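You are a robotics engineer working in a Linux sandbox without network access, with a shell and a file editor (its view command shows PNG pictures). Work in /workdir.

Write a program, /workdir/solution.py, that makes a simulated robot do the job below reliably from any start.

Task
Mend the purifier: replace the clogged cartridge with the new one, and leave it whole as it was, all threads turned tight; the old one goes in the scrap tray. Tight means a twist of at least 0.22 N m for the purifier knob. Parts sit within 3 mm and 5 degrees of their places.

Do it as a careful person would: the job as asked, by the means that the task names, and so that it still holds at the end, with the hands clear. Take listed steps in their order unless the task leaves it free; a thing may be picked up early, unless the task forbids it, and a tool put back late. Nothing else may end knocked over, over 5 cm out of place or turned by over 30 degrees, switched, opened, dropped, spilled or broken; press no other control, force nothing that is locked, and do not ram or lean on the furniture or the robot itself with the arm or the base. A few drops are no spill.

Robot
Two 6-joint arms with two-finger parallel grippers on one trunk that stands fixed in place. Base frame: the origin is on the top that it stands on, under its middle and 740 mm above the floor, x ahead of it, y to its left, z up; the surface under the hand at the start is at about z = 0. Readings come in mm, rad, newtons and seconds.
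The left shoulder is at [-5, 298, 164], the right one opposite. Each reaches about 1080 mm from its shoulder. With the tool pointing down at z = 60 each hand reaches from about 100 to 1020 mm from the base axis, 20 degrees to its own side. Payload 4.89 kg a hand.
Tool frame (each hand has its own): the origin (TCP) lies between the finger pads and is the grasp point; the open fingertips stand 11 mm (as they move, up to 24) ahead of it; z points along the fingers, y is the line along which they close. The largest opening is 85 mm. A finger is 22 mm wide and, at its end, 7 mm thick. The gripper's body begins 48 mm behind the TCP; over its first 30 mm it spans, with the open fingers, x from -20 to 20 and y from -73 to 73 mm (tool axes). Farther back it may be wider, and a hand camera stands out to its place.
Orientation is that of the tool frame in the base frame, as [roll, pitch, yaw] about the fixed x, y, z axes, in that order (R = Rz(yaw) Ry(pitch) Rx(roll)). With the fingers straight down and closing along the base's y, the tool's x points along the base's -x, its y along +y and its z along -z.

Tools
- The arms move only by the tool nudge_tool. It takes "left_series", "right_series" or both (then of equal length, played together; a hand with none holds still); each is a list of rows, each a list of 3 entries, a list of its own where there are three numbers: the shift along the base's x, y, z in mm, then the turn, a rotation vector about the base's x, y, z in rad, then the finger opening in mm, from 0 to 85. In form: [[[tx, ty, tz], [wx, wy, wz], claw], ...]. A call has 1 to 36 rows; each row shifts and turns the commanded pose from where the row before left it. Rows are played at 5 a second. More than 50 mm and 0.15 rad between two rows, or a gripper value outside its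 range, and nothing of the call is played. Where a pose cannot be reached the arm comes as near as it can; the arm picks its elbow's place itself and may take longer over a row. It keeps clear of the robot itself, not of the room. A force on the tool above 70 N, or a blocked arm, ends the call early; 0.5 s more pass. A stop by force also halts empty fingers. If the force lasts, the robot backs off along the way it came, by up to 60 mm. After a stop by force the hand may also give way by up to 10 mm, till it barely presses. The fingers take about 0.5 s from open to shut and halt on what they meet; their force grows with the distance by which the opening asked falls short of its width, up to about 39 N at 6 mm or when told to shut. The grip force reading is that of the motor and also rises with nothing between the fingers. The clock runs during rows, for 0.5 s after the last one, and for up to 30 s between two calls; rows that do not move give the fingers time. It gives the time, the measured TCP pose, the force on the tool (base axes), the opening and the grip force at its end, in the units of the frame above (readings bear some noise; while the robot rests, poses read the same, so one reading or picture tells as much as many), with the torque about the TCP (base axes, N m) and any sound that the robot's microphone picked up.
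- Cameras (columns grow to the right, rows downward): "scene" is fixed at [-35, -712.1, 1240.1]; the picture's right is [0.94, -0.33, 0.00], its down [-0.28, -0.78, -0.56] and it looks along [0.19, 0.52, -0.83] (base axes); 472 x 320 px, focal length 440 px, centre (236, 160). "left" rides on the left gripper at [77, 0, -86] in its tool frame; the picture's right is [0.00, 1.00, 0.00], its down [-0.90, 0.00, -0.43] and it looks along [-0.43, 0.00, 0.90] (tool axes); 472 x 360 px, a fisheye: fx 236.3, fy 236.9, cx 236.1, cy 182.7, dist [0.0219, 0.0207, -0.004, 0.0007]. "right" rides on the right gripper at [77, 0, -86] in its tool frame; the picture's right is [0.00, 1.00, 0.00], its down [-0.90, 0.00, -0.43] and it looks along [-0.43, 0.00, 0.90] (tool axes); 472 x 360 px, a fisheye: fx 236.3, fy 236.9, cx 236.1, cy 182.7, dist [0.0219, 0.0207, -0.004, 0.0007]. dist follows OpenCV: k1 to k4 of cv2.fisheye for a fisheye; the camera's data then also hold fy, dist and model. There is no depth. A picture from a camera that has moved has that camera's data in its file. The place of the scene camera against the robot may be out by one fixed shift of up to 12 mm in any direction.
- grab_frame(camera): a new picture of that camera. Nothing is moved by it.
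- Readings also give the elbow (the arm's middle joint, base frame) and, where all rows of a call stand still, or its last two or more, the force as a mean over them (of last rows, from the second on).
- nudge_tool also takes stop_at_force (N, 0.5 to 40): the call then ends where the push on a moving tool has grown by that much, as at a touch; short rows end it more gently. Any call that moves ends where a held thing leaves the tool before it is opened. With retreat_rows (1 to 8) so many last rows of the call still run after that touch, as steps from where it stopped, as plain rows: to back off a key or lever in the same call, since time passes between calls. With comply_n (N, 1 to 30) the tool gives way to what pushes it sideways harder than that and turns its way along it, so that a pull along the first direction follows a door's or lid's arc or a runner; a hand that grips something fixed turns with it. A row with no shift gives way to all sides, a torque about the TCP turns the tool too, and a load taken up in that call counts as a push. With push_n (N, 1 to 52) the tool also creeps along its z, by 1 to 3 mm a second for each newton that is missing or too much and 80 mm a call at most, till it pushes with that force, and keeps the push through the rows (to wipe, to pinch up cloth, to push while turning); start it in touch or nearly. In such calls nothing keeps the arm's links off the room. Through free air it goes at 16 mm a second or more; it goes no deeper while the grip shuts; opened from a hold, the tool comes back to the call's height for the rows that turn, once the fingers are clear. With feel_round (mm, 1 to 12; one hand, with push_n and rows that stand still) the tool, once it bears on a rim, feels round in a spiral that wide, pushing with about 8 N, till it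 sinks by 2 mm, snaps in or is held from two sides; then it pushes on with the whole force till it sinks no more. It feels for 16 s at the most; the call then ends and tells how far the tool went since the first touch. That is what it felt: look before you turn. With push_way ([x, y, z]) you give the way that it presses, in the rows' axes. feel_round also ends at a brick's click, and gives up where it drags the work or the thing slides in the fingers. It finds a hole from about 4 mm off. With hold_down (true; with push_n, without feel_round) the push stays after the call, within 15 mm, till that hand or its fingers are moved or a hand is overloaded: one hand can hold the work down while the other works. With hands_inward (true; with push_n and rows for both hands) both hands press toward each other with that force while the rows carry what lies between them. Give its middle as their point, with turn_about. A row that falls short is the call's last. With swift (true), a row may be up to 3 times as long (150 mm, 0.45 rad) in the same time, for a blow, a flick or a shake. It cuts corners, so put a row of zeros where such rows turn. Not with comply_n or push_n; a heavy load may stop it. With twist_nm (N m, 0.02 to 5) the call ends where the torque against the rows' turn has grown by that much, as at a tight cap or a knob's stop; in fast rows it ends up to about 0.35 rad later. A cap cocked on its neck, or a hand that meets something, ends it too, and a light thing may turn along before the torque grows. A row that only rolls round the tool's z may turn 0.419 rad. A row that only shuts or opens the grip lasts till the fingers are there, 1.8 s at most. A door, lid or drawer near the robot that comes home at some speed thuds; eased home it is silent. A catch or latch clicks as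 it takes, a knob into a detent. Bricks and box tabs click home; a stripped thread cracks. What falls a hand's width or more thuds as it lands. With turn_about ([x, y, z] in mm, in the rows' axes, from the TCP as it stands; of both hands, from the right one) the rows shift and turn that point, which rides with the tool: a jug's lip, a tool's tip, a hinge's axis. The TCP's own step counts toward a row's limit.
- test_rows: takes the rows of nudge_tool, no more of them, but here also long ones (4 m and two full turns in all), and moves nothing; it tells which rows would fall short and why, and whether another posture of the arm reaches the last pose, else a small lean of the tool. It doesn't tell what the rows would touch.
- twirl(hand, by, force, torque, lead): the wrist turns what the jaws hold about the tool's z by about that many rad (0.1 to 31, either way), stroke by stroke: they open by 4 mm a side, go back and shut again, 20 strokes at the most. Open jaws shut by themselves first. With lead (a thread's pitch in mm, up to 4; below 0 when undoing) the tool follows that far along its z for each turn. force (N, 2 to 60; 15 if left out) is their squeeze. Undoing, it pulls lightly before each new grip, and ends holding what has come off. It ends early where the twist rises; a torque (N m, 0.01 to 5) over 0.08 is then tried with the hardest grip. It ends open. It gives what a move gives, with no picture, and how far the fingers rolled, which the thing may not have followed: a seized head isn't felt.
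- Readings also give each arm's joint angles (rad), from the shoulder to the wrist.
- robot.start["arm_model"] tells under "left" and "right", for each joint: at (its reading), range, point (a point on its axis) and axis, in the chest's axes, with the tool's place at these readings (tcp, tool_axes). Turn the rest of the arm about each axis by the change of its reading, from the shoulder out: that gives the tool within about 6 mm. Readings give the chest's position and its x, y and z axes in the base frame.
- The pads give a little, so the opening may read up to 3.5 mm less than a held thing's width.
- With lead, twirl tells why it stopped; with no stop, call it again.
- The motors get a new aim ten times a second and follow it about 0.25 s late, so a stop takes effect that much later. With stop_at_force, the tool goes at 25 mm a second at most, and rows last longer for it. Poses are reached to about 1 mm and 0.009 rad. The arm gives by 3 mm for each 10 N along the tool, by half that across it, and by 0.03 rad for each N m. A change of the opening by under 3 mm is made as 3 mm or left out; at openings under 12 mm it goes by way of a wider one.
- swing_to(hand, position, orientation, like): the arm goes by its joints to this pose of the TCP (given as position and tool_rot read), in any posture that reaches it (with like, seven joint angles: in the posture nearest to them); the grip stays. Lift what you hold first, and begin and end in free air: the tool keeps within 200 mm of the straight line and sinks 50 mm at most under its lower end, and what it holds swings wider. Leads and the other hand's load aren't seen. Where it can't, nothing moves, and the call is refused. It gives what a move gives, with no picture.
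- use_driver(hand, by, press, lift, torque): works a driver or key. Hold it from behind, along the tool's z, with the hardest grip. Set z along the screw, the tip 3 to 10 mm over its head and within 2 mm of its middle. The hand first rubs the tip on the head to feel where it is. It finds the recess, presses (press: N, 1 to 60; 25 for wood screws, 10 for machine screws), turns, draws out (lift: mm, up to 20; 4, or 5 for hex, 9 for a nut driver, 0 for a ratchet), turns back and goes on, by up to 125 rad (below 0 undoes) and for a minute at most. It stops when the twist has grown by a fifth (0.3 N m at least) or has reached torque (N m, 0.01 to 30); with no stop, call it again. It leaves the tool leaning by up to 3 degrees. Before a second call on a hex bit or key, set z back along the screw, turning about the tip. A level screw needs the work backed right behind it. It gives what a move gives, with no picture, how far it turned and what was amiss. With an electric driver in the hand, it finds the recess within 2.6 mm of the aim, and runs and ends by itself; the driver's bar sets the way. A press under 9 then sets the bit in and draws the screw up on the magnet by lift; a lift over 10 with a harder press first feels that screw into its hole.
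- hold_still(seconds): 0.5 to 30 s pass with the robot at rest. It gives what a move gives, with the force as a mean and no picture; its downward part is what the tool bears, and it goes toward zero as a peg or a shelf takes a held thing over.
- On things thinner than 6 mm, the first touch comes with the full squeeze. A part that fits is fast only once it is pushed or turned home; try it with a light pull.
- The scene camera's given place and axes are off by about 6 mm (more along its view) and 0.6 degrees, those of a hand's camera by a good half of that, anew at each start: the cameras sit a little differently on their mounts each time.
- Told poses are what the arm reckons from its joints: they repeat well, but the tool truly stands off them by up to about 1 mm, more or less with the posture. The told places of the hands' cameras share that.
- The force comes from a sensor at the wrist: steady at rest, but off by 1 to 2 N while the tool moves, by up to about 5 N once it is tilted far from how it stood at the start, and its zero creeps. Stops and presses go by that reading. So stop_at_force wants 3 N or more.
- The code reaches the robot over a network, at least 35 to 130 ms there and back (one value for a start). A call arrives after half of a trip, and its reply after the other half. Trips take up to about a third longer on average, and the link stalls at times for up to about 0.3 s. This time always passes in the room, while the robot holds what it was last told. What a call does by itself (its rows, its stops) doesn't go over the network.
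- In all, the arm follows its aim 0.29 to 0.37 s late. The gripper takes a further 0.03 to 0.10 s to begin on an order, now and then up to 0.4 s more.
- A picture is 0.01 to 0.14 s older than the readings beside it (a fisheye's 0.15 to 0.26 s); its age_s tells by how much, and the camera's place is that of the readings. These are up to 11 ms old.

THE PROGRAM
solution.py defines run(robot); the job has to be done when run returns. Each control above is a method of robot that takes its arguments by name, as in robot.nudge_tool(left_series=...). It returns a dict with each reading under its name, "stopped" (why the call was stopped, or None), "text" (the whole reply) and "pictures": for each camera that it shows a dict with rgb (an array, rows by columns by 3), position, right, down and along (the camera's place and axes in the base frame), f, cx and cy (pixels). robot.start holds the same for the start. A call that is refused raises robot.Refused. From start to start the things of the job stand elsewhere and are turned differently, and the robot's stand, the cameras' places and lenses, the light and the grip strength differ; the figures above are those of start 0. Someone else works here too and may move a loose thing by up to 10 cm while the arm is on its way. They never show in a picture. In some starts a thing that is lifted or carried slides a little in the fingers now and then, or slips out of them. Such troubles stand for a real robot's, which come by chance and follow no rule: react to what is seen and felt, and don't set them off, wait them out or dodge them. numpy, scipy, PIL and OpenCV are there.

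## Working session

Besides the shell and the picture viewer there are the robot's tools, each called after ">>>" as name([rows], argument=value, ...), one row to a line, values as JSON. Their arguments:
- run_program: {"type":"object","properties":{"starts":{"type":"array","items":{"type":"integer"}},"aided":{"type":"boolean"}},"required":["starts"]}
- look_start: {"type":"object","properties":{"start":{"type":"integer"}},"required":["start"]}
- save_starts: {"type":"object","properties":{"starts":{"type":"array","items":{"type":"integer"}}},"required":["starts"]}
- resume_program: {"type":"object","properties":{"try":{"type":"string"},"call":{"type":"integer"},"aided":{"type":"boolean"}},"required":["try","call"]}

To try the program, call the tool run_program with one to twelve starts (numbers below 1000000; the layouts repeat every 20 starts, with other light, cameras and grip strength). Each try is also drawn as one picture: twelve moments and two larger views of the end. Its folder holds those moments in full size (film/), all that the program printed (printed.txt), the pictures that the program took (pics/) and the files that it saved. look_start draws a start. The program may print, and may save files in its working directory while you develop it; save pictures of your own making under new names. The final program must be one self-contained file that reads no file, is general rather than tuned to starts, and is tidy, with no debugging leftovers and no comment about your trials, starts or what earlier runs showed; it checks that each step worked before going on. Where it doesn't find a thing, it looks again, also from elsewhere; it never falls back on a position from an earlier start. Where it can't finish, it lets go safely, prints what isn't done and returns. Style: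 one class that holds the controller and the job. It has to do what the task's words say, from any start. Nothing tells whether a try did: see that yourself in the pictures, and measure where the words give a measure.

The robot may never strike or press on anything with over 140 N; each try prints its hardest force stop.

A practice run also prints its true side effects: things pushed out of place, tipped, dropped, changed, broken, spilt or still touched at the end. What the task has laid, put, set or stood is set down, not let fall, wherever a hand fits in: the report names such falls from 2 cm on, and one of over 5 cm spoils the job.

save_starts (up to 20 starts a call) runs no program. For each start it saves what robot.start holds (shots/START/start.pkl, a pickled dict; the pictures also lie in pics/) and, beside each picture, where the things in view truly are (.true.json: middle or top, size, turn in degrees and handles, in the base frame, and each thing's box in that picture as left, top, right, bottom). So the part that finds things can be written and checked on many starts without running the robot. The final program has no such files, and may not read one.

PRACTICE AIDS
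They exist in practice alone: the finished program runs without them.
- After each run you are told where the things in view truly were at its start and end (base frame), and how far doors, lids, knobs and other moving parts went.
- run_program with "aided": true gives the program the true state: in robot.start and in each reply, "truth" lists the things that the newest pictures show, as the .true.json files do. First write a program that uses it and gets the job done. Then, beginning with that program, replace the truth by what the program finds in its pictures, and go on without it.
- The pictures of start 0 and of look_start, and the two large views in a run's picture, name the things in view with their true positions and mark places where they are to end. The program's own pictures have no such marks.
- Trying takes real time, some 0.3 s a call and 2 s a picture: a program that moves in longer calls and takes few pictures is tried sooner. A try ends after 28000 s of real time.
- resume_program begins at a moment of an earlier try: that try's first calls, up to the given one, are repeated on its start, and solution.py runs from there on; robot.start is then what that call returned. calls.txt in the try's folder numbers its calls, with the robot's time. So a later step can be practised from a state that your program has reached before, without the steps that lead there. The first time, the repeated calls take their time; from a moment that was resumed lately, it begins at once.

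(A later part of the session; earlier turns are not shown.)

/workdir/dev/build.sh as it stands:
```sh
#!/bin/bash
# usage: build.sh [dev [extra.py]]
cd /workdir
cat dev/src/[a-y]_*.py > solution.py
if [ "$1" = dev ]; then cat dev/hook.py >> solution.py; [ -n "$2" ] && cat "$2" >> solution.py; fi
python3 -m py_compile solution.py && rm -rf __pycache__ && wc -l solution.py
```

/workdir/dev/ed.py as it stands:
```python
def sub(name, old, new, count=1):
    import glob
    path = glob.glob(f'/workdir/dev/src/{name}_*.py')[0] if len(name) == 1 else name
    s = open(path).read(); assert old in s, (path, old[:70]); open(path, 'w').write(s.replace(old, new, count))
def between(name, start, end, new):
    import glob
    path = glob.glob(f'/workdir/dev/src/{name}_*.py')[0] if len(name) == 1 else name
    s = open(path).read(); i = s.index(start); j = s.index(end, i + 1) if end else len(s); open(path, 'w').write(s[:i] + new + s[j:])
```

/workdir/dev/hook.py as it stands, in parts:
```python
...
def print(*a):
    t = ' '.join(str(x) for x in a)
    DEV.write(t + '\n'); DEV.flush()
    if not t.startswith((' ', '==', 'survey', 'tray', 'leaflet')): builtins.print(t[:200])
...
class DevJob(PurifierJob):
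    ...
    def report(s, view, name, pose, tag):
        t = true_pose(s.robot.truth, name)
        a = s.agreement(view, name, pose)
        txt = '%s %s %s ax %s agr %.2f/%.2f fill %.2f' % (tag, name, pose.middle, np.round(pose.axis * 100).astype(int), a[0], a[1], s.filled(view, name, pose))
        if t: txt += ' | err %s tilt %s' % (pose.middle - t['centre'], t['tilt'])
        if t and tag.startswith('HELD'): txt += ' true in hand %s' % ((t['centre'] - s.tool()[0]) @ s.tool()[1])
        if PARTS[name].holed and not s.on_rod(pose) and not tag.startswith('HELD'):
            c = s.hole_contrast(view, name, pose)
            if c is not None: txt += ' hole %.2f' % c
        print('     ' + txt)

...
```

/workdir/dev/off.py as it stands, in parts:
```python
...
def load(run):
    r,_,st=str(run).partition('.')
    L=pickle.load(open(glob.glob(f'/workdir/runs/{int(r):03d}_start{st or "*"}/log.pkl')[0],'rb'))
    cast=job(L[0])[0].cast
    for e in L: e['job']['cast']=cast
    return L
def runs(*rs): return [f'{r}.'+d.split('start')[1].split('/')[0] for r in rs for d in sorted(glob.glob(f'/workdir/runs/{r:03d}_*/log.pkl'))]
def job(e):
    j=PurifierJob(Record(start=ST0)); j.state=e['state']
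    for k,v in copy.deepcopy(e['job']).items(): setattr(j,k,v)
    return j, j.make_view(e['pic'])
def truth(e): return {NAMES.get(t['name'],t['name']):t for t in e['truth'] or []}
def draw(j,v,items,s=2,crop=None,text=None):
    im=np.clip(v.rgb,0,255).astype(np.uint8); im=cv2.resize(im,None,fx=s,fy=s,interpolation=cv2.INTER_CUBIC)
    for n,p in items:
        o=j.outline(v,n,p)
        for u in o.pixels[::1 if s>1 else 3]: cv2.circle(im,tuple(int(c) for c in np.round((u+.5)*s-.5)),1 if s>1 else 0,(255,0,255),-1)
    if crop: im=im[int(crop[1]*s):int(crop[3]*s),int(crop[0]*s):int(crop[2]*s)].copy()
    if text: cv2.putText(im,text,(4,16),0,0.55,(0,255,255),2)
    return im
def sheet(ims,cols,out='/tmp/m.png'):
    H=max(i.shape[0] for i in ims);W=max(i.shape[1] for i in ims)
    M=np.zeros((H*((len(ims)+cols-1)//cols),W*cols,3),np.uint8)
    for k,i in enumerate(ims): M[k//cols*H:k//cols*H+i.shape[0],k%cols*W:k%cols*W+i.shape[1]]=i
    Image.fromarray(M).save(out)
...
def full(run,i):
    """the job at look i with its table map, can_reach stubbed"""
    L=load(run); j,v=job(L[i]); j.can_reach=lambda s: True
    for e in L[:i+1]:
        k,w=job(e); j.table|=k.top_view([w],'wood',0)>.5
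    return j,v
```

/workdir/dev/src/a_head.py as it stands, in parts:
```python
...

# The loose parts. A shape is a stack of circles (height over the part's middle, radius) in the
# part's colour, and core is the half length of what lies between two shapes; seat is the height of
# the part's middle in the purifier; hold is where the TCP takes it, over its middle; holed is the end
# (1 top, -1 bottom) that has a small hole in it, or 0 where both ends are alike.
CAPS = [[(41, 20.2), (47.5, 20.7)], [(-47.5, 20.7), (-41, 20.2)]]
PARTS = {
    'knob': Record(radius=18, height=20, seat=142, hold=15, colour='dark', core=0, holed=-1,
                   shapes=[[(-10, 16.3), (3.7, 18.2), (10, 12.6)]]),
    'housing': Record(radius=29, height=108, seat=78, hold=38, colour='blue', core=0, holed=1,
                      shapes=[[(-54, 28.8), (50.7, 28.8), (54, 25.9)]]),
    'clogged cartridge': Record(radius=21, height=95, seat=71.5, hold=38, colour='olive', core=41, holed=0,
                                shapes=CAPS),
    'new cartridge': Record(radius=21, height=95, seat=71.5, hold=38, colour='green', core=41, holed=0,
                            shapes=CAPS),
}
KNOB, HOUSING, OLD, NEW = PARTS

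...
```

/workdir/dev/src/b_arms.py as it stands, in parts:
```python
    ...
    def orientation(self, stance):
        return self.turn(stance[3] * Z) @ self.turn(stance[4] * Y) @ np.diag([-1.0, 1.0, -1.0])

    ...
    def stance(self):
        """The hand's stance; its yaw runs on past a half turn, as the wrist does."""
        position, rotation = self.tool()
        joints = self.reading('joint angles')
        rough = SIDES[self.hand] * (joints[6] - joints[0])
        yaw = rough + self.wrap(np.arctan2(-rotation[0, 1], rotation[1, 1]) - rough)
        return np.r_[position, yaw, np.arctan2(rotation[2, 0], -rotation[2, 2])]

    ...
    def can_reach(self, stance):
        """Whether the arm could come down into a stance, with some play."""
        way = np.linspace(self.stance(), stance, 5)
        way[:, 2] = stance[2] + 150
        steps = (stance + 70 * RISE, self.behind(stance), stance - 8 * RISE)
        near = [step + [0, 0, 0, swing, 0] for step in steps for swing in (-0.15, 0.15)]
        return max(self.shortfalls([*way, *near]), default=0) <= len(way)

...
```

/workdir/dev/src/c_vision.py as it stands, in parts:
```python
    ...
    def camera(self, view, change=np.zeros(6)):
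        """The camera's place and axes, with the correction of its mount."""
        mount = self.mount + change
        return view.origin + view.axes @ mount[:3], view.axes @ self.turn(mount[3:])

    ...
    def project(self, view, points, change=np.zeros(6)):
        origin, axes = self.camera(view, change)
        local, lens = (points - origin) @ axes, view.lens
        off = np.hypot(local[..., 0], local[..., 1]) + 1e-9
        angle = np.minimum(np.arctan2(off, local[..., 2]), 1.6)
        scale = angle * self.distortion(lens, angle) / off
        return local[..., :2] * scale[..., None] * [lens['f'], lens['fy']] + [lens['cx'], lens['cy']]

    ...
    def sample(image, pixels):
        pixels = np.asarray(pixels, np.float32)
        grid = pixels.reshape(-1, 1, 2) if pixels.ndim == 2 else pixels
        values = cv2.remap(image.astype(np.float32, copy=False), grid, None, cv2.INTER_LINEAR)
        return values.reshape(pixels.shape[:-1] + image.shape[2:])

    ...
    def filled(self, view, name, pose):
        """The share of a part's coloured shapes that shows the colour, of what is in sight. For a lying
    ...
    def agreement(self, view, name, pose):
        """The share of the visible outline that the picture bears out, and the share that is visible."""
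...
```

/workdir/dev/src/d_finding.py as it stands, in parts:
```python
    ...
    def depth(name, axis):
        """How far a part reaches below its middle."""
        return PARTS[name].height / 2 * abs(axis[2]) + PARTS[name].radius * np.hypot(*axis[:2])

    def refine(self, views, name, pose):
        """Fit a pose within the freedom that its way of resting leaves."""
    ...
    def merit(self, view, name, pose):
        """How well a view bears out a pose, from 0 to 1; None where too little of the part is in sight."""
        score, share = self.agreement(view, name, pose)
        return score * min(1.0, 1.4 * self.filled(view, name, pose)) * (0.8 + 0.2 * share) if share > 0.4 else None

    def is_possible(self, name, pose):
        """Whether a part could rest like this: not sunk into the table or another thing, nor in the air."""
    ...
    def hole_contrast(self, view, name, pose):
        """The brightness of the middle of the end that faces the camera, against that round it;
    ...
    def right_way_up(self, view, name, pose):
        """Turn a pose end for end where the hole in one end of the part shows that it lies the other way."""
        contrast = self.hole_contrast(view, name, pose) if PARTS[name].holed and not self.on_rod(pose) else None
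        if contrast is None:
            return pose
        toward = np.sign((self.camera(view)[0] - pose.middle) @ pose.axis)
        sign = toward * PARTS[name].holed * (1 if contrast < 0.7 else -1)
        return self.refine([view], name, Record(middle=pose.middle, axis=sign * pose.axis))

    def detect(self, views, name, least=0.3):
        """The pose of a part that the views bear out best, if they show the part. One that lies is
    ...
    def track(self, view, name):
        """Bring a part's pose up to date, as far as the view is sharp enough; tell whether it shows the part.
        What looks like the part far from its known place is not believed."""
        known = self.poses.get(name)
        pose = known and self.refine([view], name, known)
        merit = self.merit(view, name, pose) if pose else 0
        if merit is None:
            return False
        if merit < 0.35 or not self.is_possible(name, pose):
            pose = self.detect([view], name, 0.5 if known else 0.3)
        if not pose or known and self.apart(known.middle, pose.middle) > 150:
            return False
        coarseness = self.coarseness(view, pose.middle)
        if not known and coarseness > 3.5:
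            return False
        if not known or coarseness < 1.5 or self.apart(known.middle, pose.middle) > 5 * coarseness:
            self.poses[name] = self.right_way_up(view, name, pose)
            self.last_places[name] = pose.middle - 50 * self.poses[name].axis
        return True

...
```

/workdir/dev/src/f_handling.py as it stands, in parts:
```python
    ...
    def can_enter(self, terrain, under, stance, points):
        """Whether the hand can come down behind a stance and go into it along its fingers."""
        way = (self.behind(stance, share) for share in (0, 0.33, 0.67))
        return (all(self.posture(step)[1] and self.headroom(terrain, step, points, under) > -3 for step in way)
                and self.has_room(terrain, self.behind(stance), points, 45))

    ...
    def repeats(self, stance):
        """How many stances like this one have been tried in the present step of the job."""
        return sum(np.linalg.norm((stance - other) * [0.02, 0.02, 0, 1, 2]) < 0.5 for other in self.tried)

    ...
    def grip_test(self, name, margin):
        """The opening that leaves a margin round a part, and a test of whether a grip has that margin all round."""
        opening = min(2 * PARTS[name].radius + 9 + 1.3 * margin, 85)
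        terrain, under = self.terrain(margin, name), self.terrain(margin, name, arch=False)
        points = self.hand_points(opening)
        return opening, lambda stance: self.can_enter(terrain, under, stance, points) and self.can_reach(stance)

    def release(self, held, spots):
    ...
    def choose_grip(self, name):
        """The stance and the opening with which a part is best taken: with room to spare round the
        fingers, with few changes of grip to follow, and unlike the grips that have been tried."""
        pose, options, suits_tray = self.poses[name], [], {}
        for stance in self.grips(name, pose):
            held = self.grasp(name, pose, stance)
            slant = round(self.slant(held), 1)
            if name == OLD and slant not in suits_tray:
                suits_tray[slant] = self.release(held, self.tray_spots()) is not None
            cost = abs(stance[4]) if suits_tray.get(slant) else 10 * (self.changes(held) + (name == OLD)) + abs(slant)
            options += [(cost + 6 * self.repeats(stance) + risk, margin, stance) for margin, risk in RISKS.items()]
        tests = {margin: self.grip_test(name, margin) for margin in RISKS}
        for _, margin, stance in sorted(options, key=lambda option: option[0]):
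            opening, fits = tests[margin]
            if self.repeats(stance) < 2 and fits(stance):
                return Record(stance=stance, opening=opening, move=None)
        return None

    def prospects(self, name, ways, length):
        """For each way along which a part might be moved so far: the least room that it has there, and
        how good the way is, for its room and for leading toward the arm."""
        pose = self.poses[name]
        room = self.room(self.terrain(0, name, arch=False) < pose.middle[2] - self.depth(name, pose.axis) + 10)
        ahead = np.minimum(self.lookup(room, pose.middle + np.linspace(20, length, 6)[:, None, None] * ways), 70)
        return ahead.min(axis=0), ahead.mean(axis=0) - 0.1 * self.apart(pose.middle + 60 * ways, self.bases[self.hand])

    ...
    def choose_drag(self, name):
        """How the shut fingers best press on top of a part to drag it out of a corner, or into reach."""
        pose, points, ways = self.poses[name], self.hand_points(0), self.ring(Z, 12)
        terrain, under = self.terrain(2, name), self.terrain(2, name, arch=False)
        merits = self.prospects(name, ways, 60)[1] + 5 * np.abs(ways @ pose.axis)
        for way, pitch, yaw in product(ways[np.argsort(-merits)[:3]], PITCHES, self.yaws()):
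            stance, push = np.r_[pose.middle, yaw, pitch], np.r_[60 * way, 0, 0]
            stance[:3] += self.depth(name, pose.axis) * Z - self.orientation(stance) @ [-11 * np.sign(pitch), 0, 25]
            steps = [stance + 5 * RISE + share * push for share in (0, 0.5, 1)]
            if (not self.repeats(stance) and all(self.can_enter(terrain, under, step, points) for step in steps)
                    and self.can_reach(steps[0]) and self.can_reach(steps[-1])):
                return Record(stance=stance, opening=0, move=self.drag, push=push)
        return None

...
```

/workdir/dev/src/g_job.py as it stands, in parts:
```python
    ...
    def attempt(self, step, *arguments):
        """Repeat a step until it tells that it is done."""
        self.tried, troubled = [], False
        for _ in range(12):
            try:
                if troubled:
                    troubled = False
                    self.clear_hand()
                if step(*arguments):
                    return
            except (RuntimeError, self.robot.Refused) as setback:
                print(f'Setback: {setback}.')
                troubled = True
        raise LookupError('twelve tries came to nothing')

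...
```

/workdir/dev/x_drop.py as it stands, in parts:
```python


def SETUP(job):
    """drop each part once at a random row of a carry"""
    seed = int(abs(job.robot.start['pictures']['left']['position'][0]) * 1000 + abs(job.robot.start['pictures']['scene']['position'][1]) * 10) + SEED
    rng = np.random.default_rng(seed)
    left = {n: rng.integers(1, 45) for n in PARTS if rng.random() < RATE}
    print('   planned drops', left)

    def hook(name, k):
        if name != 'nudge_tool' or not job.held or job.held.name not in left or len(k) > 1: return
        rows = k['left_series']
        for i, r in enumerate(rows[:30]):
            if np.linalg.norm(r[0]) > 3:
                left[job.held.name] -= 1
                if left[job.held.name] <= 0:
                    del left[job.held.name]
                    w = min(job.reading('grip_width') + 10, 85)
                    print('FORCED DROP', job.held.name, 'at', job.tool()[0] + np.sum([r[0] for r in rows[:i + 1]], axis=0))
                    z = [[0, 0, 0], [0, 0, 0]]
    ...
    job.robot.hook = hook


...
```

```bash
cd /workdir/dev && cat > t4.py <<'E'
from off import *
L=load('35.90'); ims=[]
for i in (60,61,68,69,72):
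    j,v=job(L[i]); k=j.poses[HOUSING]; p=j.refine([v],HOUSING,k)
    print(i,j.stance(),k.middle,k.axis,'->',p.middle,'merit',j.merit(v,HOUSING,p),'agr',j.agreement(v,HOUSING,p),'fill',j.filled(v,HOUSING,p),'hole',j.hole_contrast(v,HOUSING,p),j.is_possible(HOUSING,p))
    j.track(v,HOUSING); print('   ',j.poses[HOUSING])
    ims.append(draw(j,v,[(HOUSING,p)],1,None,str(i)))
sheet(ims[:3],3)
E
python3 t4.py
```

```text
60 [ 275.5  -263.8   160.5    -0.27    0.8 ] [ 199.79 -241.99   54.  ] [ 0. -0. -1.] -> [ 199.32 -242.86   54.  ] merit 0.7860285581555218 agr (np.float32(0.80596787), np.float64(1.0)) fill 0.6966145833333334 hole 0.9320614 True
    namespace(middle=array([ 199.29, -242.84,   54.  ]), axis=array([ 0., -0., -1.]))
61 [ 206.9  -243.4    80.8    -0.28    0.81] [ 199.29 -242.84   54.  ] [ 0. -0. -1.] -> [ 199.54 -242.69   54.  ] merit 0.9833333333333334 agr (np.float32(1.0), np.float64(0.9166666666666666)) fill 0.9722222222222222 hole 0.5310672 True
    namespace(middle=array([ 200.08, -242.31,   54.  ]), axis=array([-0.,  0.,  1.]))
68 [ 236.8  -279.2   168.8    -0.8     0.55] [ 201.88 -243.5    54.  ] [-0.  0. -1.] -> [ 202.43 -243.82   54.  ] merit 0.9998372197151184 agr (np.float32(0.9998372), np.float64(1.0)) fill 1.0 hole 0.8205045 True
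    namespace(middle=array([ 202.43, -243.82,   54.  ]), axis=array([-0.,  0., -1.]))
69 [ 206.7  -247.1    87.1    -0.8     0.55] [ 202.43 -243.82   54.  ] [-0.  0. -1.] -> [ 202.24 -243.63   54.  ] merit 0.9724488303065301 agr (np.float32(0.9973834), np.float64(0.875)) fill 0.938720703125 hole 0.65331674 True
    namespace(middle=array([ 202.11, -243.34,   54.  ]), axis=array([ 0., -0.,  1.]))
72 [ 206.8  -244.1    87.6    -0.28    0.55] [ 202.   -243.82   54.  ] [-0.  0. -1.] -> [ 202.12 -243.64   54.  ] merit 0.9693699616524909 agr (np.float32(0.99992317), np.float64(0.8472222222222222)) fill 0.9319661458333334 hole 0.66691846 True
    namespace(middle=array([ 201.73, -243.58,   54.  ]), axis=array([ 0., -0.,  1.]))
```

View /tmp/m.png

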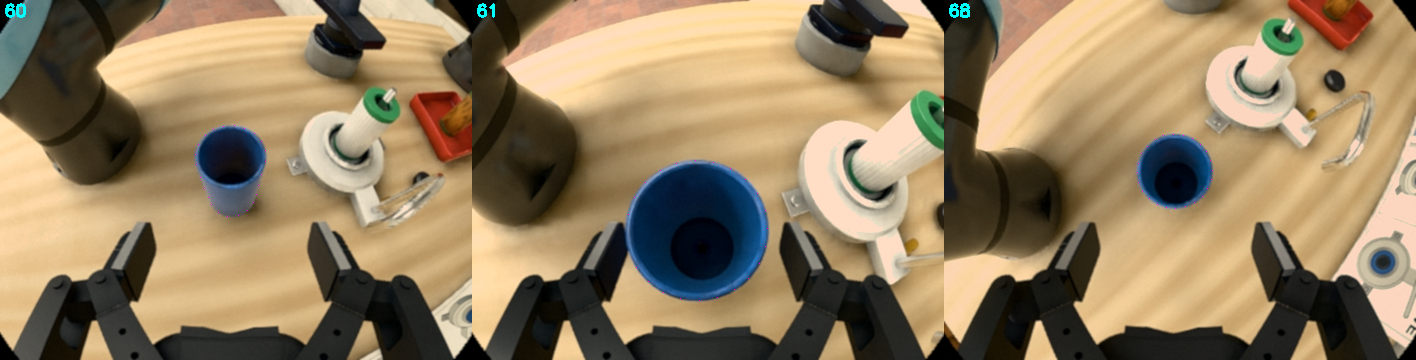

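```bash
cd /workdir/dev && cat > holes.py <<'E'
from off import *
from multiprocessing import Pool
def one(r):
    out=[]
    for i,e in enumerate(load(r)):
        T=truth(e); J=e['job']
        if J['centre'] is None: continue
        for name in (HOUSING,):
            if name not in T or name not in J['poses'] or (J['held'] and J['held'].name==name): continue
            t=T[name]; k=J['poses'][name]
            if np.linalg.norm(k.middle-t['centre'])>5 or 20<t['tilt']<160 or np.linalg.norm(k.middle[:2]-J['centre'][:2])<20 or abs(k.axis[2])<.9: continue
            j,v=job(e); p=j.refine([v],name,k); c=j.hole_contrast(v,name,p)
            if c is None: continue
            ring=j.ring(Z,12); face=p.middle+54*Z; light=cv2.GaussianBlur(v.rgb.max(axis=2),(0,0),1.2)
            f=[np.sort(j.sample(light,j.project(v,face+r*ring))) for r in (9,12,15,20)]
            out.append((r,i,t['tilt']>90,c,f[0][2]/f[3][6],f[1][2]/f[3][6],f[0][6]/f[3][6],f[1][0]/f[3][8]))
    return out
if __name__=='__main__':
    R=sum(Pool(2).map(one,runs(22,23,24,25,26,34,35),1),[])
    for down in (False,True):
        x=np.array([r[3:] for r in R if r[2]==down],float); print('open up' if down else 'top up',len(x)); print(np.percentile(x,[0,1,5,50,95,99,100],axis=0))
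    print([ (r[0],r[1],np.round(r[3:],2).tolist()) for r in R if r[2] and r[3]<.75])
    print([ (r[0],r[1],np.round(r[3:],2).tolist()) for r in R if not r[2] and r[3]>.62])
E
time python3 holes.py
```

```text
top up 211
[[0.   0.84 0.84 0.88 0.  ]
 [0.01 0.86 0.85 0.9  0.68]
 [0.06 0.89 0.88 0.93 0.79]
 [0.23 0.97 0.97 1.   0.93]
 [0.31 1.   0.99 1.03 0.98]
 [0.34 1.02 1.01 1.05 0.99]
 [0.36 1.04 1.04 1.08 1.  ]]
open up 32
[[0.53 0.18 0.24 0.29 0.1 ]
 [0.54 0.18 0.24 0.29 0.1 ]
 [0.57 0.19 0.25 0.34 0.11]
 [1.04 0.36 0.38 0.58 0.27]
 [1.17 0.79 0.82 0.88 0.55]
 [1.2  0.83 0.88 0.92 0.66]
 [1.2  0.85 0.9  0.93 0.71]]
[('35.90', 61, [0.5299999713897705, 0.3199999928474426, 0.28999999165534973, 0.6000000238418579, 0.15000000596046448]), ('35.90', 69, [0.6499999761581421, 0.33000001311302185, 0.3199999928474426, 0.5199999809265137, 0.1599999964237213]), ('35.90', 71, [0.7300000190734863, 0.2199999988079071, 0.25, 0.28999999165534973, 0.10000000149011612]), ('35.90', 72, [0.6700000166893005, 0.25999999046325684, 0.30000001192092896, 0.6700000166893005, 0.15000000596046448]), ('35.90', 94, [0.5699999928474426, 0.1899999976158142, 0.25, 0.36000001430511475, 0.10999999940395355]), ('35.90', 96, [0.6100000143051147, 0.18000000715255737, 0.23999999463558197, 0.36000001430511475, 0.10000000149011612]), ('35.90', 98, [0.5699999928474426, 0.20000000298023224, 0.25999999046325684, 0.38999998569488525, 0.10999999940395355]), ('35.90', 100, [0.6299999952316284, 0.20000000298023224, 0.2800000011920929, 0.38999998569488525, 0.10999999940395355])]
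[]
real	0m11.492s
user	0m20.155s
sys	0m1.554s
```

```bash
cd /workdir/dev && python3 - <<'E'
from ed import *
between('a',"# The loose parts.",'KNOB, HOUSING, OLD','''# The loose parts. A shape is a stack of circles (height over the part's middle, radius) in the
# part's colour, and core is the half length of what lies between two shapes; seat is the height of
# the part's middle in the purifier; hold is where the TCP takes it, over its middle. Where the ends
# differ, hole gives the end (1 top, -1 bottom) that has a small hole, and how bright that is at most.
CAPS = [[(41, 20.2), (47.5, 20.7)], [(-47.5, 20.7), (-41, 20.2)]]
PARTS = {
    'knob': Record(radius=18, height=20, seat=142, hold=15, colour='dark', core=0, hole=(-1, 0.7),
                   shapes=[[(-10, 16.3), (3.7, 18.2), (10, 12.6)]]),
    'housing': Record(radius=29, height=108, seat=78, hold=38, colour='blue', core=0, hole=(1, 0.45),
                      shapes=[[(-54, 28.8), (50.7, 28.8), (54, 25.9)]]),
    'clogged cartridge': Record(radius=21, height=95, seat=71.5, hold=38, colour='olive', core=41, hole=None,
                                shapes=CAPS),
    'new cartridge': Record(radius=21, height=95, seat=71.5, hold=38, colour='green', core=41, hole=None,
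                            shapes=CAPS),
}
''')
sub('d','PARTS[name].holed and','PARTS[name].hole and')
sub('d','''        toward = np.sign((self.camera(view)[0] - pose.middle) @ pose.axis)
        sign = toward * PARTS[name].holed * (1 if contrast < 0.7 else -1)
''','''        end, brightest = PARTS[name].hole
        sign = np.sign((self.camera(view)[0] - pose.middle) @ pose.axis) * (end if contrast < brightest else -end)
''')
sub('/workdir/dev/hook.py','.holed','.hole')
sub('d','''        if merit < 0.35 or not self.is_possible(name, pose):
            pose = self.detect([view], name, 0.5 if known else 0.3)
''','''        if merit < 0.35 or not self.is_possible(name, pose):
            pose = self.detect([view], name, 0.5 if known else 0.3)
''')
sub('d','''        if not known and coarseness > 3.5:
            return False
''','''        if not known and coarseness > 3.5:
            return False
        if known and known.axis @ pose.axis < -0.9:
            pose.axis = -pose.axis
''')
sub('f','''        return opening, lambda stance: self.can_enter(terrain, under, stance, points) and self.can_reach(stance)
''','''        return opening, lambda stance: (self.repeats(stance) < 2 and self.can_enter(terrain, under, stance, points)
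                                        and self.can_reach(stance))
''')
sub('f','''"""The opening that leaves a margin round a part, and a test of whether a grip has that margin all round."""''','''"""The opening that leaves a margin round a part, and a test of whether a grip has that margin all
        round and has not been tried twice."""''')
sub('f','if self.repeats(stance) < 2 and fits(stance):','if fits(stance):')
sub('f','''        merits = self.prospects(name, ways, 60)[1] + 5 * np.abs(ways @ pose.axis)
''','''        merits = self.prospects(name, ways, 60)[1] + 5 * np.abs(ways @ pose.axis)
        top = pose.middle + (PARTS[name].height / 2 if abs(pose.axis[2]) > 0.7 else PARTS[name].radius) * Z
''')
sub('f','''            stance, push = np.r_[pose.middle, yaw, pitch], np.r_[60 * way, 0, 0]
            stance[:3] += self.depth(name, pose.axis) * Z - self.orientation(stance) @ [-11 * np.sign(pitch), 0, 25]
''','''            stance, push = np.r_[top, yaw, pitch], np.r_[60 * way, 0, 0]
            stance[:3] -= self.orientation(stance) @ [-11 * np.sign(pitch), 0, 25]
''')
sub('g','for _ in range(12):','for _ in range(16):')
sub('g','twelve tries came to nothing','sixteen tries came to nothing')
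E
cat > t5.py <<'E'
from off import *
j,v=full('35.93',29); j.track(v,NEW); j.held=None; print(j.poses[NEW],j.centre,np.degrees(j.spout))
for k in range(6):
    p=j.choose_drag(NEW); print(p and (p.stance,p.push)); 
    if not p: break
    j.tried.append(p.stance)
E
python3 t5.py; sed -n '/FORCED DROP housing/,$p' ../runs/035_start96/dev.txt | grep -v "knob\|cartridge" | cut -c1-150 | head -30;  sed -n '/FORCED DROP housing/,$p' ../runs/035_start83/dev.txt | grep -B14 -A8 "does not sit" | cut -c1-170
```

```text
namespace(middle=array([ 371.57, -190.74,   30.44]), axis=array([-0.37,  0.89,  0.26])) [ 284.81 -129.48    0.  ] 357.0
(array([ 361.94, -194.31,   76.75,    0.35,   -0.8 ]), array([ -0., -60.,   0.,   0.,   0.]))
(array([ 361.94, -194.31,   76.75,   -2.79,    0.8 ]), array([ -0., -60.,   0.,   0.,   0.]))
None
FORCED DROP housing [ 89. -30.] from 256
Setback: the housing slipped from the fingers.
   #160 t424 nudge_tool {'stop_at_force': 20} [375.5 -59.3 326.6] F [-0.2, -0.5, -1.0] T -0.01 w 60.4  | 
   #163 look 36 t426 at [375.6 -59.5 339.6  -0.8   0. ] w 60.4
     NEWPOSE housing [458.  123.4  27.5] ax [  9 100   0] agr 0.97/1.00 fill 1.00 | err [ 0.   0.4 -1.5] tilt 90
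   grip housing ([460.0, 143.0, 36.0], [-1.66, -0.55], 67.0) tests 1 cpu 0.1
   #168 look 37 t433 at [464.1 188.3 139.5  -1.7  -0.5] w 67.2
   #169 t439 nudge_tool {'stop_at_force': 7} [460.5 147.1  43.9] F [0.9, -0.2, -1.1] T -0.01 w 67.2  | stopped in row 25 (left hand): touch
Setback: the fingers met something on the way to the housing.
   #172 t445 nudge_tool {'stop_at_force': 20} [464.9 191.8 131.6] F [0.8, -0.5, -1.7] T -0.02 w 67.2  | 
   grip housing ([460.0, 143.0, 36.0], [1.48, 0.55], 67.0) tests 1 cpu 0.1
   #177 look 38 t455 at [464.4 188.6 139.3   1.5   0.5] w 67.2
   #178 t461 nudge_tool {'stop_at_force': 7} [463.1 145.8  43.9] F [1.0, -0.9, -2.0] T -0.04 w 67.2  | stopped in row 25 (left hand): touch
Setback: the fingers met something on the way to the housing.
   #181 t467 nudge_tool {'stop_at_force': 20} [466.1 190.1 131.4] F [1.3, -1.0, -1.3] T -0.06 w 67.2  | 
   grip housing ([462.0, 133.0, 36.0], [-1.67, -0.3], 67.0) tests 1 cpu 0.1
   #186 look 39 t476 at [463.6 155.6 139.9  -1.7  -0.3] w 67.2
     seen housing [461.  122.3  26.9] ax [10 99 -1] agr 0.96/1.00 fill 1.00 | err [ 1.   0.3 -2.1] tilt 90
   #187 t482 nudge_tool {'stop_at_force': 7} [463.3 135.2  41.8] F [0.7, -0.6, -1.0] T 0.0 w 67.2  | stopped in row 23 (left hand): touch
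Setback: the fingers met something on the way to the housing.
   #190 t487 nudge_tool {'stop_at_force': 20} [464.9 155.8 125.4] F [0.8, -0.8, -1.1] T -0.02 w 67.2  | 
   grip housing ([464.0, 153.0, 36.0], [1.47, 0.3], 67.0) tests 1 cpu 0.1
   #195 look 40 t497 at [465.3 172.9 139.9   1.5   0.3] w 67.2
   #196 t502 nudge_tool {'stop_at_force': 7} [464.1 153.9  35.6] F [0.9, -0.1, -0.5] T 0.0 w 67.2  | 
   #202 look 42 t507 at [465.1 161.   69.9   1.5   0.3] w 57.2
     HELD [28.  -0.  15.8] housing [461.8 129.7  63.1] ax [11 99  0] agr 0.50/0.75 fill 1.00 | err [-0.2  0.7  0.1] tilt 90 true in hand [28.7 -0.3 16
   release housing [396. 110.  36.] [0.47, 0.3] axis [ 0.9  0.5 -0. ]
   #207 look 43 t512 at [396.3 110.   73.1   0.5   0.3] w 57.2
     HELD [27.8  0.  15.4] housing [368.6  95.8  66.7] ax [89 46  0] agr 0.96/0.71 fill 1.00 | err [ 0.6 -0.2 -0.3] tilt 90 true in hand [28.3  0.5 15
   #208 t517 nudge_tool {'stop_at_force': 4} [396.4 110.3  35.4] F [0.7, -0.5, 0.9] T -0.01 w 57.2  | stopped in row 16 (left hand): touch
   #313 look 67 t654 at [234.5 -79.  243.5  -1.    0.1] w 58.0
     HELD [-2.6  0.  35.1] housing [234.3 -78.7 208.3] ax [ -1   1 100] agr 0.75/0.68 fill 0.97
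   #318 look 68 t658 at [235.3 -80.5 242.4  -1.    0.1] w 58.0
     HELD [-1.8  0.  34.7] housing [234.5 -79.3 207.7] ax [ -1   1 100] agr 0.79/0.68 fill 0.97
   #319 t664 nudge_tool {'stop_at_force': 5} [235.6 -80.6 122.5] F [0.0, -1.7, -0.2] T -0.01 w 58.0  | stopped in row 27 (left hand): touch
   #320 t671 nudge_tool {'push_n': 10, 'feel_round': 5} [234.9 -79.5 119.6] F [1.1, -3.2, -0.1] T 0.02 w 58.0  | stopped in row 3 (left hand): it sank and bears again, or
   #321 t673 nudge_tool {'push_n': 10, 'comply_n': 2} [235.1 -79.7 119.5] F [0.8, -2.5, 8.5] T 0.0 w 58.0  | 
   #322 t674 nudge_tool {'stop_at_force': 5} [235.  -79.6 119.3] F [0.2, -2.1, -0.2] T 0.01 w 58.0  | stopped in row 2 (left hand): touch
   #323 t691 nudge_tool {'push_n': 10, 'feel_round': 5} [236.6 -80.7 117.7] F [-12.6, -5.5, 8.5] T 0.13 w 58.0  | 
   #324 t693 nudge_tool {'push_n': 10, 'comply_n': 2} [236.1 -80.7 117.7] F [0.2, -3.7, 8.2] T -0.03 w 58.0  | 
   #325 t694 nudge_tool {'stop_at_force': 5} [236.4 -80.4 117.4] F [0.7, -1.7, 0.8] T 0.02 w 58.0  | stopped in row 2 (left hand): touch
   #326 t695 nudge_tool {'push_n': 12} [236.4 -79.9 117.5] F [0.1, -2.3, 10.0] T -0.02 w 58.0  | 
   #330 look 69 t699 at [235.9 -79.  183.   -1.    0.1] w 78.3
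     NEWPOSE housing [234.6 -79.3  84.6] ax [  0   0 100] agr 0.86/0.79 fill 1.00 | err [ 0.6 -2.3 -1.4] tilt 4
Setback: the housing does not sit in its place.
   #333 t704 nudge_tool {'stop_at_force': 20} [241.1 -85.5 260.2] F [-0.2, -0.6, 0.3] T -0.01 w 78.3  | 
   grip housing ([235.0, -79.0, 123.0], [-0.45, 0.0], 85) tests 1 cpu 0.0
   #338 look 70 t709 at [233.9 -80.2 187.4  -0.5  -0. ] w 85.3
     seen housing [234.7 -79.2  85.2] ax [  0   0 100] agr 0.83/0.78 fill 0.99 | err [ 0.7 -2.2 -0.8] tilt 4
   #339 t713 nudge_tool {'stop_at_force': 7} [235.3 -79.  123. ] F [-0.1, -0.6, 0.8] T 0.02 w 85.3  | 
   #345 look 72 t719 at [234.8 -79.  246.2  -0.5  -0. ] w 56.8
     HELD [ 0.7  0.  39.5] housing [234.3 -78.7 206.7] ax [  6  -3 100] agr 0.78/0.74 fill 1.00
   #351 look 73 t726 at [233.1 -78.  245.9  -1.   -0.1] w 56.8
```

```bash
cd /workdir && sed -i 's/^SEED, RATE = .*/SEED, RATE = 2, 0.6/' dev/x_drop.py && dev/build.sh dev dev/x_drop.py
```

```text
1564 solution.py
```

>>> run_program(starts=[200,201,202,203,204,205,206,207,208,209,210,211], aided=true)

```text
start 200: the program ran to its end; ended at 1161 s after 566 calls; force stops 0; side effects: none; picture: runs/036_start200/film.png
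truly, at the start (base frame, mm): new cartridge middle [203.0, -279.0, 48.0], turned 102.0 degrees; purifier housing middle [235.0, -130.0, 78.0], turned -90.0 degrees; purifier knob middle [235.0, -130.0, 142.0], turned -90.0 degrees; scrap tray top [175.0, 227.0, 4.0], turned 120.0 degrees; purifier leaflet middle [556.0, 43.0, 133.0], turned -83.0 degrees
truly, at the end (base frame, mm): purifier housing middle [235.0, -129.0, 78.0], turned -157.0 degrees; purifier knob middle [235.0, -130.0, 142.0], turned 29.0 degrees; clogged cartridge middle [188.0, 206.0, 52.0], turned 144.0 degrees; scrap tray top [175.0, 227.0, 4.0], turned 120.0 degrees; purifier leaflet middle [558.0, 43.0, 133.0], turned -83.0 degrees
FORCED DROP knob at [272.3 -73.9 184.1]
Setback: the knob slipped from the fingers.
FORCED DROP housing at [ 234.9 -129.5  260.2]
Setback: the housing slipped from the fingers.
FORCED DROP clogged cartridge at [198.6 101.  130.8]
Setback: the clogged cartridge slipped from the fingers.
FORCED DROP new cartridge at [ 231.4 -148.8  252.4]
Setback: the new cartridge slipped from the fingers.
Setback: the new cartridge slipped from the fingers.
Setback: the new cartridge slipped from the fingers.
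Setback: the new cartridge slipped from the fingers.
Setback: the arm did not get where it was sent (it fell short).
SHOVE [ 240.  -240.6   56.5    0.9    0. ] [-45.9  38.7]
Setback: something is in the way of the new cartridge.
Setback: something is in the way of the new cartridge.
Setback: the fingers met something on the way to the knob.
The purifier is mended.
cpu 37.2 time 1160.8 calls 566

start 201: the program ran to its end; ended at 702 s after 216 calls; force stops 0; side effects: none; picture: runs/036_start201/film.png
truly, at the start (base frame, mm): new cartridge middle [223.0, -220.0, 48.0], turned -175.0 degrees; purifier housing middle [185.0, -130.0, 78.0], turned -90.0 degrees; purifier knob middle [185.0, -130.0, 142.0], turned -90.0 degrees; scrap tray top [161.0, 109.0, 4.0], turned 53.0 degrees; purifier leaflet middle [478.0, 140.0, 133.0], turned -108.0 degrees
truly, at the end (base frame, mm): purifier housing middle [185.0, -129.0, 78.0], turned -104.0 degrees; purifier knob middle [185.0, -130.0, 142.0], turned 27.0 degrees; clogged cartridge middle [160.0, 112.0, 52.0], turned 60.0 degrees; scrap tray top [161.0, 109.0, 4.0], turned 53.0 degrees; scrap tray middle [161.0, 109.0, 15.0], turned -127.0 degrees
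FORCED DROP new cartridge at [ 185.8 -128.9  245.1]
Setback: the new cartridge slipped from the fingers.
The purifier is mended.
cpu 14.9 time 701.8 calls 216

start 202: the program ran to its end; ended at 704 s after 242 calls; force stops 0; side effects: none; picture: runs/036_start202/film.png
truly, at the start (base frame, mm): new cartridge middle [337.0, -324.0, 48.0], turned -69.0 degrees; purifier housing middle [235.0, -80.0, 78.0], turned -90.0 degrees; purifier knob middle [235.0, -80.0, 142.0], turned -90.0 degrees; scrap tray top [299.0, 278.0, 4.0], turned 90.0 degrees; purifier leaflet middle [514.0, 156.0, 133.0], turned -89.0 degrees
truly, at the end (base frame, mm): purifier housing middle [235.0, -80.0, 78.0], turned -90.0 degrees; purifier knob middle [235.0, -80.0, 142.0], turned 68.0 degrees; clogged cartridge middle [300.0, 281.0, 52.0], turned -89.0 degrees; scrap tray top [299.0, 278.0, 4.0], turned 90.0 degrees; purifier leaflet middle [514.0, 156.0, 133.0], turned -89.0 degrees
FORCED DROP clogged cartridge at [235.1 125.5 124.3]
Setback: the clogged cartridge slipped from the fingers.
FORCED DROP knob at [ 136.8 -185.2   43.3]
Setback: the knob slipped from the fingers.
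The purifier is mended.
cpu 14.2 time 704.2 calls 242

start 203: the program ran to its end; ended at 823 s after 292 calls; force stops 0; side effects: none; picture: runs/036_start203/film.png
truly, at the start (base frame, mm): new cartridge middle [294.0, -175.0, 48.0], turned 86.0 degrees; purifier housing middle [235.0, -80.0, 78.0], turned -90.0 degrees; purifier knob middle [235.0, -80.0, 142.0], turned -90.0 degrees; scrap tray top [215.0, 195.0, 4.0], turned 122.0 degrees; purifier leaflet middle [536.0, -34.0, 133.0], turned -70.0 degrees
truly, at the end (base frame, mm): purifier housing middle [235.0, -80.0, 78.0], turned -90.0 degrees; purifier knob middle [235.0, -80.0, 142.0], turned -58.0 degrees; clogged cartridge middle [216.0, 196.0, 52.0], turned -166.0 degrees; scrap tray top [215.0, 195.0, 4.0], turned 122.0 degrees; purifier leaflet middle [536.0, -34.0, 133.0], turned -70.0 degrees; scrap tray middle [215.0, 195.0, 15.0], turned -58.0 degrees
FORCED DROP knob at [251.6 -54.9 192.8]
Setback: the knob slipped from the fingers.
Setback: the knob is no longer between the fingers.
The purifier is mended.
cpu 20.9 time 823.0 calls 292

start 204: the program ran to its end; ended at 808 s after 347 calls; force stops 0; side effects: none; picture: runs/036_start204/film.png
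truly, at the start (base frame, mm): new cartridge middle [198.0, -412.0, 48.0], turned 36.0 degrees; purifier housing middle [235.0, -130.0, 78.0], turned -90.0 degrees; purifier knob middle [235.0, -130.0, 142.0], turned -90.0 degrees; scrap tray top [312.0, 156.0, 4.0], turned 93.0 degrees; purifier leaflet middle [555.0, 17.0, 133.0], turned -90.0 degrees; scrap tray middle [312.0, 156.0, 15.0], turned -87.0 degrees
truly, at the end (base frame, mm): purifier housing middle [236.0, -130.0, 78.0], turned -92.0 degrees; purifier knob middle [235.0, -130.0, 142.0], turned 28.0 degrees; clogged cartridge middle [312.0, 156.0, 24.0], turned -179.0 degrees; scrap tray top [312.0, 156.0, 4.0], turned 93.0 degrees; purifier leaflet middle [555.0, 17.0, 133.0], turned -90.0 degrees; scrap tray middle [312.0, 156.0, 15.0], turned -87.0 degrees
FORCED DROP clogged cartridge at [248.6 -70.8 236.2]
Setback: the clogged cartridge slipped from the fingers.
The purifier is mended.
cpu 19.6 time 807.5 calls 347

start 205: the program ran to its end; ended at 792 s after 364 calls; force stops 0; side effects: none; picture: runs/036_start205/film.png
truly, at the start (base frame, mm): new cartridge middle [166.0, -200.0, 48.0], turned -126.0 degrees; purifier housing middle [285.0, -80.0, 78.0], turned -90.0 degrees; purifier knob middle [285.0, -80.0, 142.0], turned -90.0 degrees; scrap tray top [283.0, 277.0, 4.0], turned 71.0 degrees; purifier leaflet middle [658.0, 3.0, 133.0], turned -88.0 degrees
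truly, at the end (base frame, mm): purifier housing middle [286.0, -80.0, 78.0], turned 110.0 degrees; purifier knob middle [285.0, -80.0, 142.0], turned 55.0 degrees; clogged cartridge middle [284.0, 282.0, 25.0], turned -67.0 degrees; scrap tray top [284.0, 280.0, 4.0], turned 71.0 degrees
FORCED DROP knob at [321.6 -23.  185.4]
Setback: the knob slipped from the fingers.
FORCED DROP housing at [216.1  -8.2 188.8]
Setback: the housing slipped from the fingers.
FORCED DROP clogged cartridge at [293.6 -41.5 251.9]
Setback: the clogged cartridge slipped from the fingers.
The purifier is mended.
cpu 24.1 time 792.0 calls 364

start 206: the program ran to its end; ended at 942 s after 400 calls; force stops 0; side effects: none; picture: runs/036_start206/film.png
truly, at the start (base frame, mm): new cartridge middle [205.0, -169.0, 48.0], turned -97.0 degrees; purifier housing middle [285.0, -30.0, 78.0], turned -90.0 degrees; purifier knob middle [285.0, -30.0, 142.0], turned -90.0 degrees; scrap tray top [219.0, 173.0, 4.0], turned 78.0 degrees; purifier leaflet middle [547.0, 19.0, 133.0], turned -100.0 degrees
truly, at the end (base frame, mm): purifier housing middle [285.0, -31.0, 78.0], turned -40.0 degrees; purifier knob middle [285.0, -30.0, 142.0], turned -19.0 degrees; clogged cartridge middle [219.0, 172.0, 52.0], turned -137.0 degrees; scrap tray top [219.0, 173.0, 4.0], turned 78.0 degrees; purifier leaflet middle [556.0, 18.0, 133.0], turned -100.0 degrees; scrap tray middle [219.0, 173.0, 15.0], turned -102.0 degrees
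FORCED DROP housing at [300.4 -85.6 242.5]
Setback: the housing slipped from the fingers.
FORCED DROP clogged cartridge at [281.6 -25.  131.5]
Setback: the clogged cartridge slipped from the fingers.
FORCED DROP knob at [330.2  41.1 165.2]
Setback: the knob slipped from the fingers.
The purifier is mended.
cpu 25.3 time 942.1 calls 400

start 207: the program ran to its end; ended at 1009 s after 416 calls; force stops 0; side effects: none; picture: runs/036_start207/film.png
truly, at the start (base frame, mm): new cartridge middle [265.0, -168.0, 48.0], turned -90.0 degrees; purifier housing middle [185.0, -80.0, 78.0], turned -90.0 degrees; purifier knob middle [185.0, -80.0, 142.0], turned -90.0 degrees; scrap tray top [201.0, 283.0, 4.0], turned 81.0 degrees; purifier leaflet middle [543.0, 2.0, 133.0], turned -86.0 degrees
truly, at the end (base frame, mm): purifier housing middle [185.0, -81.0, 78.0], turned -90.0 degrees; purifier knob middle [185.0, -80.0, 142.0], turned 84.0 degrees; clogged cartridge middle [198.0, 286.0, 52.0], turned -166.0 degrees; scrap tray top [201.0, 283.0, 4.0], turned 81.0 degrees; purifier leaflet middle [544.0, 2.0, 133.0], turned -86.0 degrees
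FORCED DROP knob at [211.2 -38.4 192.5]
Setback: the knob slipped from the fingers.
FORCED DROP clogged cartridge at [215.1 -15.3 211.6]
Setback: the clogged cartridge slipped from the fingers.
FORCED DROP new cartridge at [ 247.4 -171.2  109.5]
Setback: the new cartridge slipped from the fingers.
FORCED DROP housing at [288.5  53.8 102.2]
Setback: the arm did not get where it was sent (it fell short).
Setback: the fingers met something on the way to the knob.
Setback: the fingers met something on the way to the knob.
Setback: the fingers met something on the way to the knob.
Setback: the fingers met something on the way to the knob.
The purifier is mended.
cpu 27.7 time 1008.7 calls 416

start 208: the program ran to its end; ended at 849 s after 338 calls; force stops 0; side effects: none; picture: runs/036_start208/film.png
truly, at the start (base frame, mm): new cartridge middle [186.0, -401.0, 48.0], turned 67.0 degrees; purifier housing middle [285.0, -130.0, 78.0], turned -90.0 degrees; purifier knob middle [285.0, -130.0, 142.0], turned -90.0 degrees; scrap tray top [252.0, 232.0, 4.0], turned 85.0 degrees; purifier leaflet middle [629.0, 45.0, 133.0], turned -103.0 degrees
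truly, at the end (base frame, mm): purifier housing middle [285.0, -130.0, 78.0], turned -89.0 degrees; purifier knob middle [285.0, -130.0, 142.0], turned -159.0 degrees; clogged cartridge middle [252.0, 231.0, 52.0], turned -122.0 degrees; scrap tray top [252.0, 232.0, 4.0], turned 85.0 degrees
FORCED DROP clogged cartridge at [271.2   4.4 122.7]
Setback: the clogged cartridge slipped from the fingers.
FORCED DROP new cartridge at [ 192.1 -239.7  112.6]
FORCED DROP knob at [ 149.7 -154.5   63. ]
Setback: the knob slipped from the fingers.
The purifier is mended.
cpu 18.5 time 849.3 calls 338

start 209: the program ran to its end; ended at 741 s after 317 calls; force stops 0; side effects: none; picture: runs/036_start209/film.png
truly, at the start (base frame, mm): new cartridge middle [137.0, -231.0, 48.0], turned -102.0 degrees; purifier housing middle [285.0, -30.0, 78.0], turned -90.0 degrees; purifier knob middle [285.0, -30.0, 142.0], turned -90.0 degrees; scrap tray top [263.0, 345.0, 4.0], turned 86.0 degrees; purifier leaflet middle [546.0, 215.0, 133.0], turned -83.0 degrees
truly, at the end (base frame, mm): new cartridge middle [285.0, -30.0, 72.0], turned -95.0 degrees; purifier housing middle [64.0, -46.0, 28.0], turned -28.0 degrees; purifier knob middle [185.0, 71.0, 10.0], turned 67.0 degrees; clogged cartridge middle [264.0, 343.0, 52.0], turned -167.0 degrees; scrap tray top [263.0, 345.0, 4.0], turned 86.0 degrees; purifier leaflet middle [546.0, 216.0, 133.0], turned -83.0 degrees; scrap tray middle [263.0, 345.0, 15.0], turned -94.0 degrees
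FORCED DROP knob at [284.5 -29.5 193.4]
Setback: the knob slipped from the fingers.
Setback: the housing slipped from the fingers.
FORCED DROP housing at [333.5  38.5 204.4]
Setback: the housing slipped from the fingers.
Setback: the housing slipped from the fingers.
Setback: the hand cannot get at the housing.
Setback: the hand cannot get at the housing.
Setback: the hand cannot get at the housing.
Setback: the hand cannot get at the housing.
Setback: the hand cannot get at the housing.
Setback: the hand cannot get at the housing.
Stopped: the housing is nowhere to be seen. Not done: put the housing back, screw the knob tight, look the work over.
cpu 27.3 time 741.0 calls 317

start 210: the program ran to its end; ended at 719 s after 234 calls; force stops 0; side effects: none; picture: runs/036_start210/film.png
truly, at the start (base frame, mm): new cartridge middle [276.0, -368.0, 48.0], turned -115.0 degrees; purifier housing middle [185.0, -80.0, 78.0], turned -90.0 degrees; purifier knob middle [185.0, -80.0, 142.0], turned -90.0 degrees; scrap tray top [186.0, 185.0, 4.0], turned 88.0 degrees; purifier leaflet middle [539.0, 3.0, 133.0], turned -88.0 degrees
truly, at the end (base frame, mm): purifier housing middle [184.0, -80.0, 78.0], turned -92.0 degrees; purifier knob middle [185.0, -80.0, 142.0], turned 36.0 degrees; clogged cartridge middle [183.0, 188.0, 52.0], turned -165.0 degrees; scrap tray top [186.0, 185.0, 4.0], turned 88.0 degrees; scrap tray middle [186.0, 185.0, 15.0], turned -92.0 degrees; purifier leaflet middle [539.0, 3.0, 133.0], turned -88.0 degrees
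FORCED DROP new cartridge at [ 275.  -365.6  112.2]
FORCED DROP knob at [244.3   7.8 126.8]
Setback: the knob slipped from the fingers.
Setback: the knob is no longer between the fingers.
The purifier is mended.
cpu 13.4 time 718.4 calls 234

start 211: the program ran to its end; ended at 749 s after 271 calls; force stops 0; side effects: none; picture: runs/036_start211/film.png
truly, at the start (base frame, mm): new cartridge middle [230.0, -283.0, 48.0], turned -125.0 degrees; purifier housing middle [285.0, -130.0, 78.0], turned -90.0 degrees; purifier knob middle [285.0, -130.0, 142.0], turned -90.0 degrees; scrap tray top [237.0, 196.0, 4.0], turned 122.0 degrees; purifier leaflet middle [577.0, 72.0, 133.0], turned -87.0 degrees
truly, at the end (base frame, mm): purifier housing middle [285.0, -129.0, 78.0], turned -89.0 degrees; purifier knob middle [285.0, -130.0, 142.0], turned -151.0 degrees; clogged cartridge middle [238.0, 196.0, 25.0], turned 35.0 degrees; scrap tray top [236.0, 196.0, 4.0], turned 122.0 degrees; purifier leaflet middle [577.0, 72.0, 133.0], turned -87.0 degrees
FORCED DROP knob at [ 285.  -129.6  177. ]
Setback: the knob slipped from the fingers.
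FORCED DROP clogged cartridge at [275.6 -29.3 154.9]
Setback: the clogged cartridge slipped from the fingers.
FORCED DROP housing at [ 285.8 -128.6  261.6]
Setback: the housing slipped from the fingers.
The purifier is mended.
cpu 16.5 time 748.9 calls 271
```

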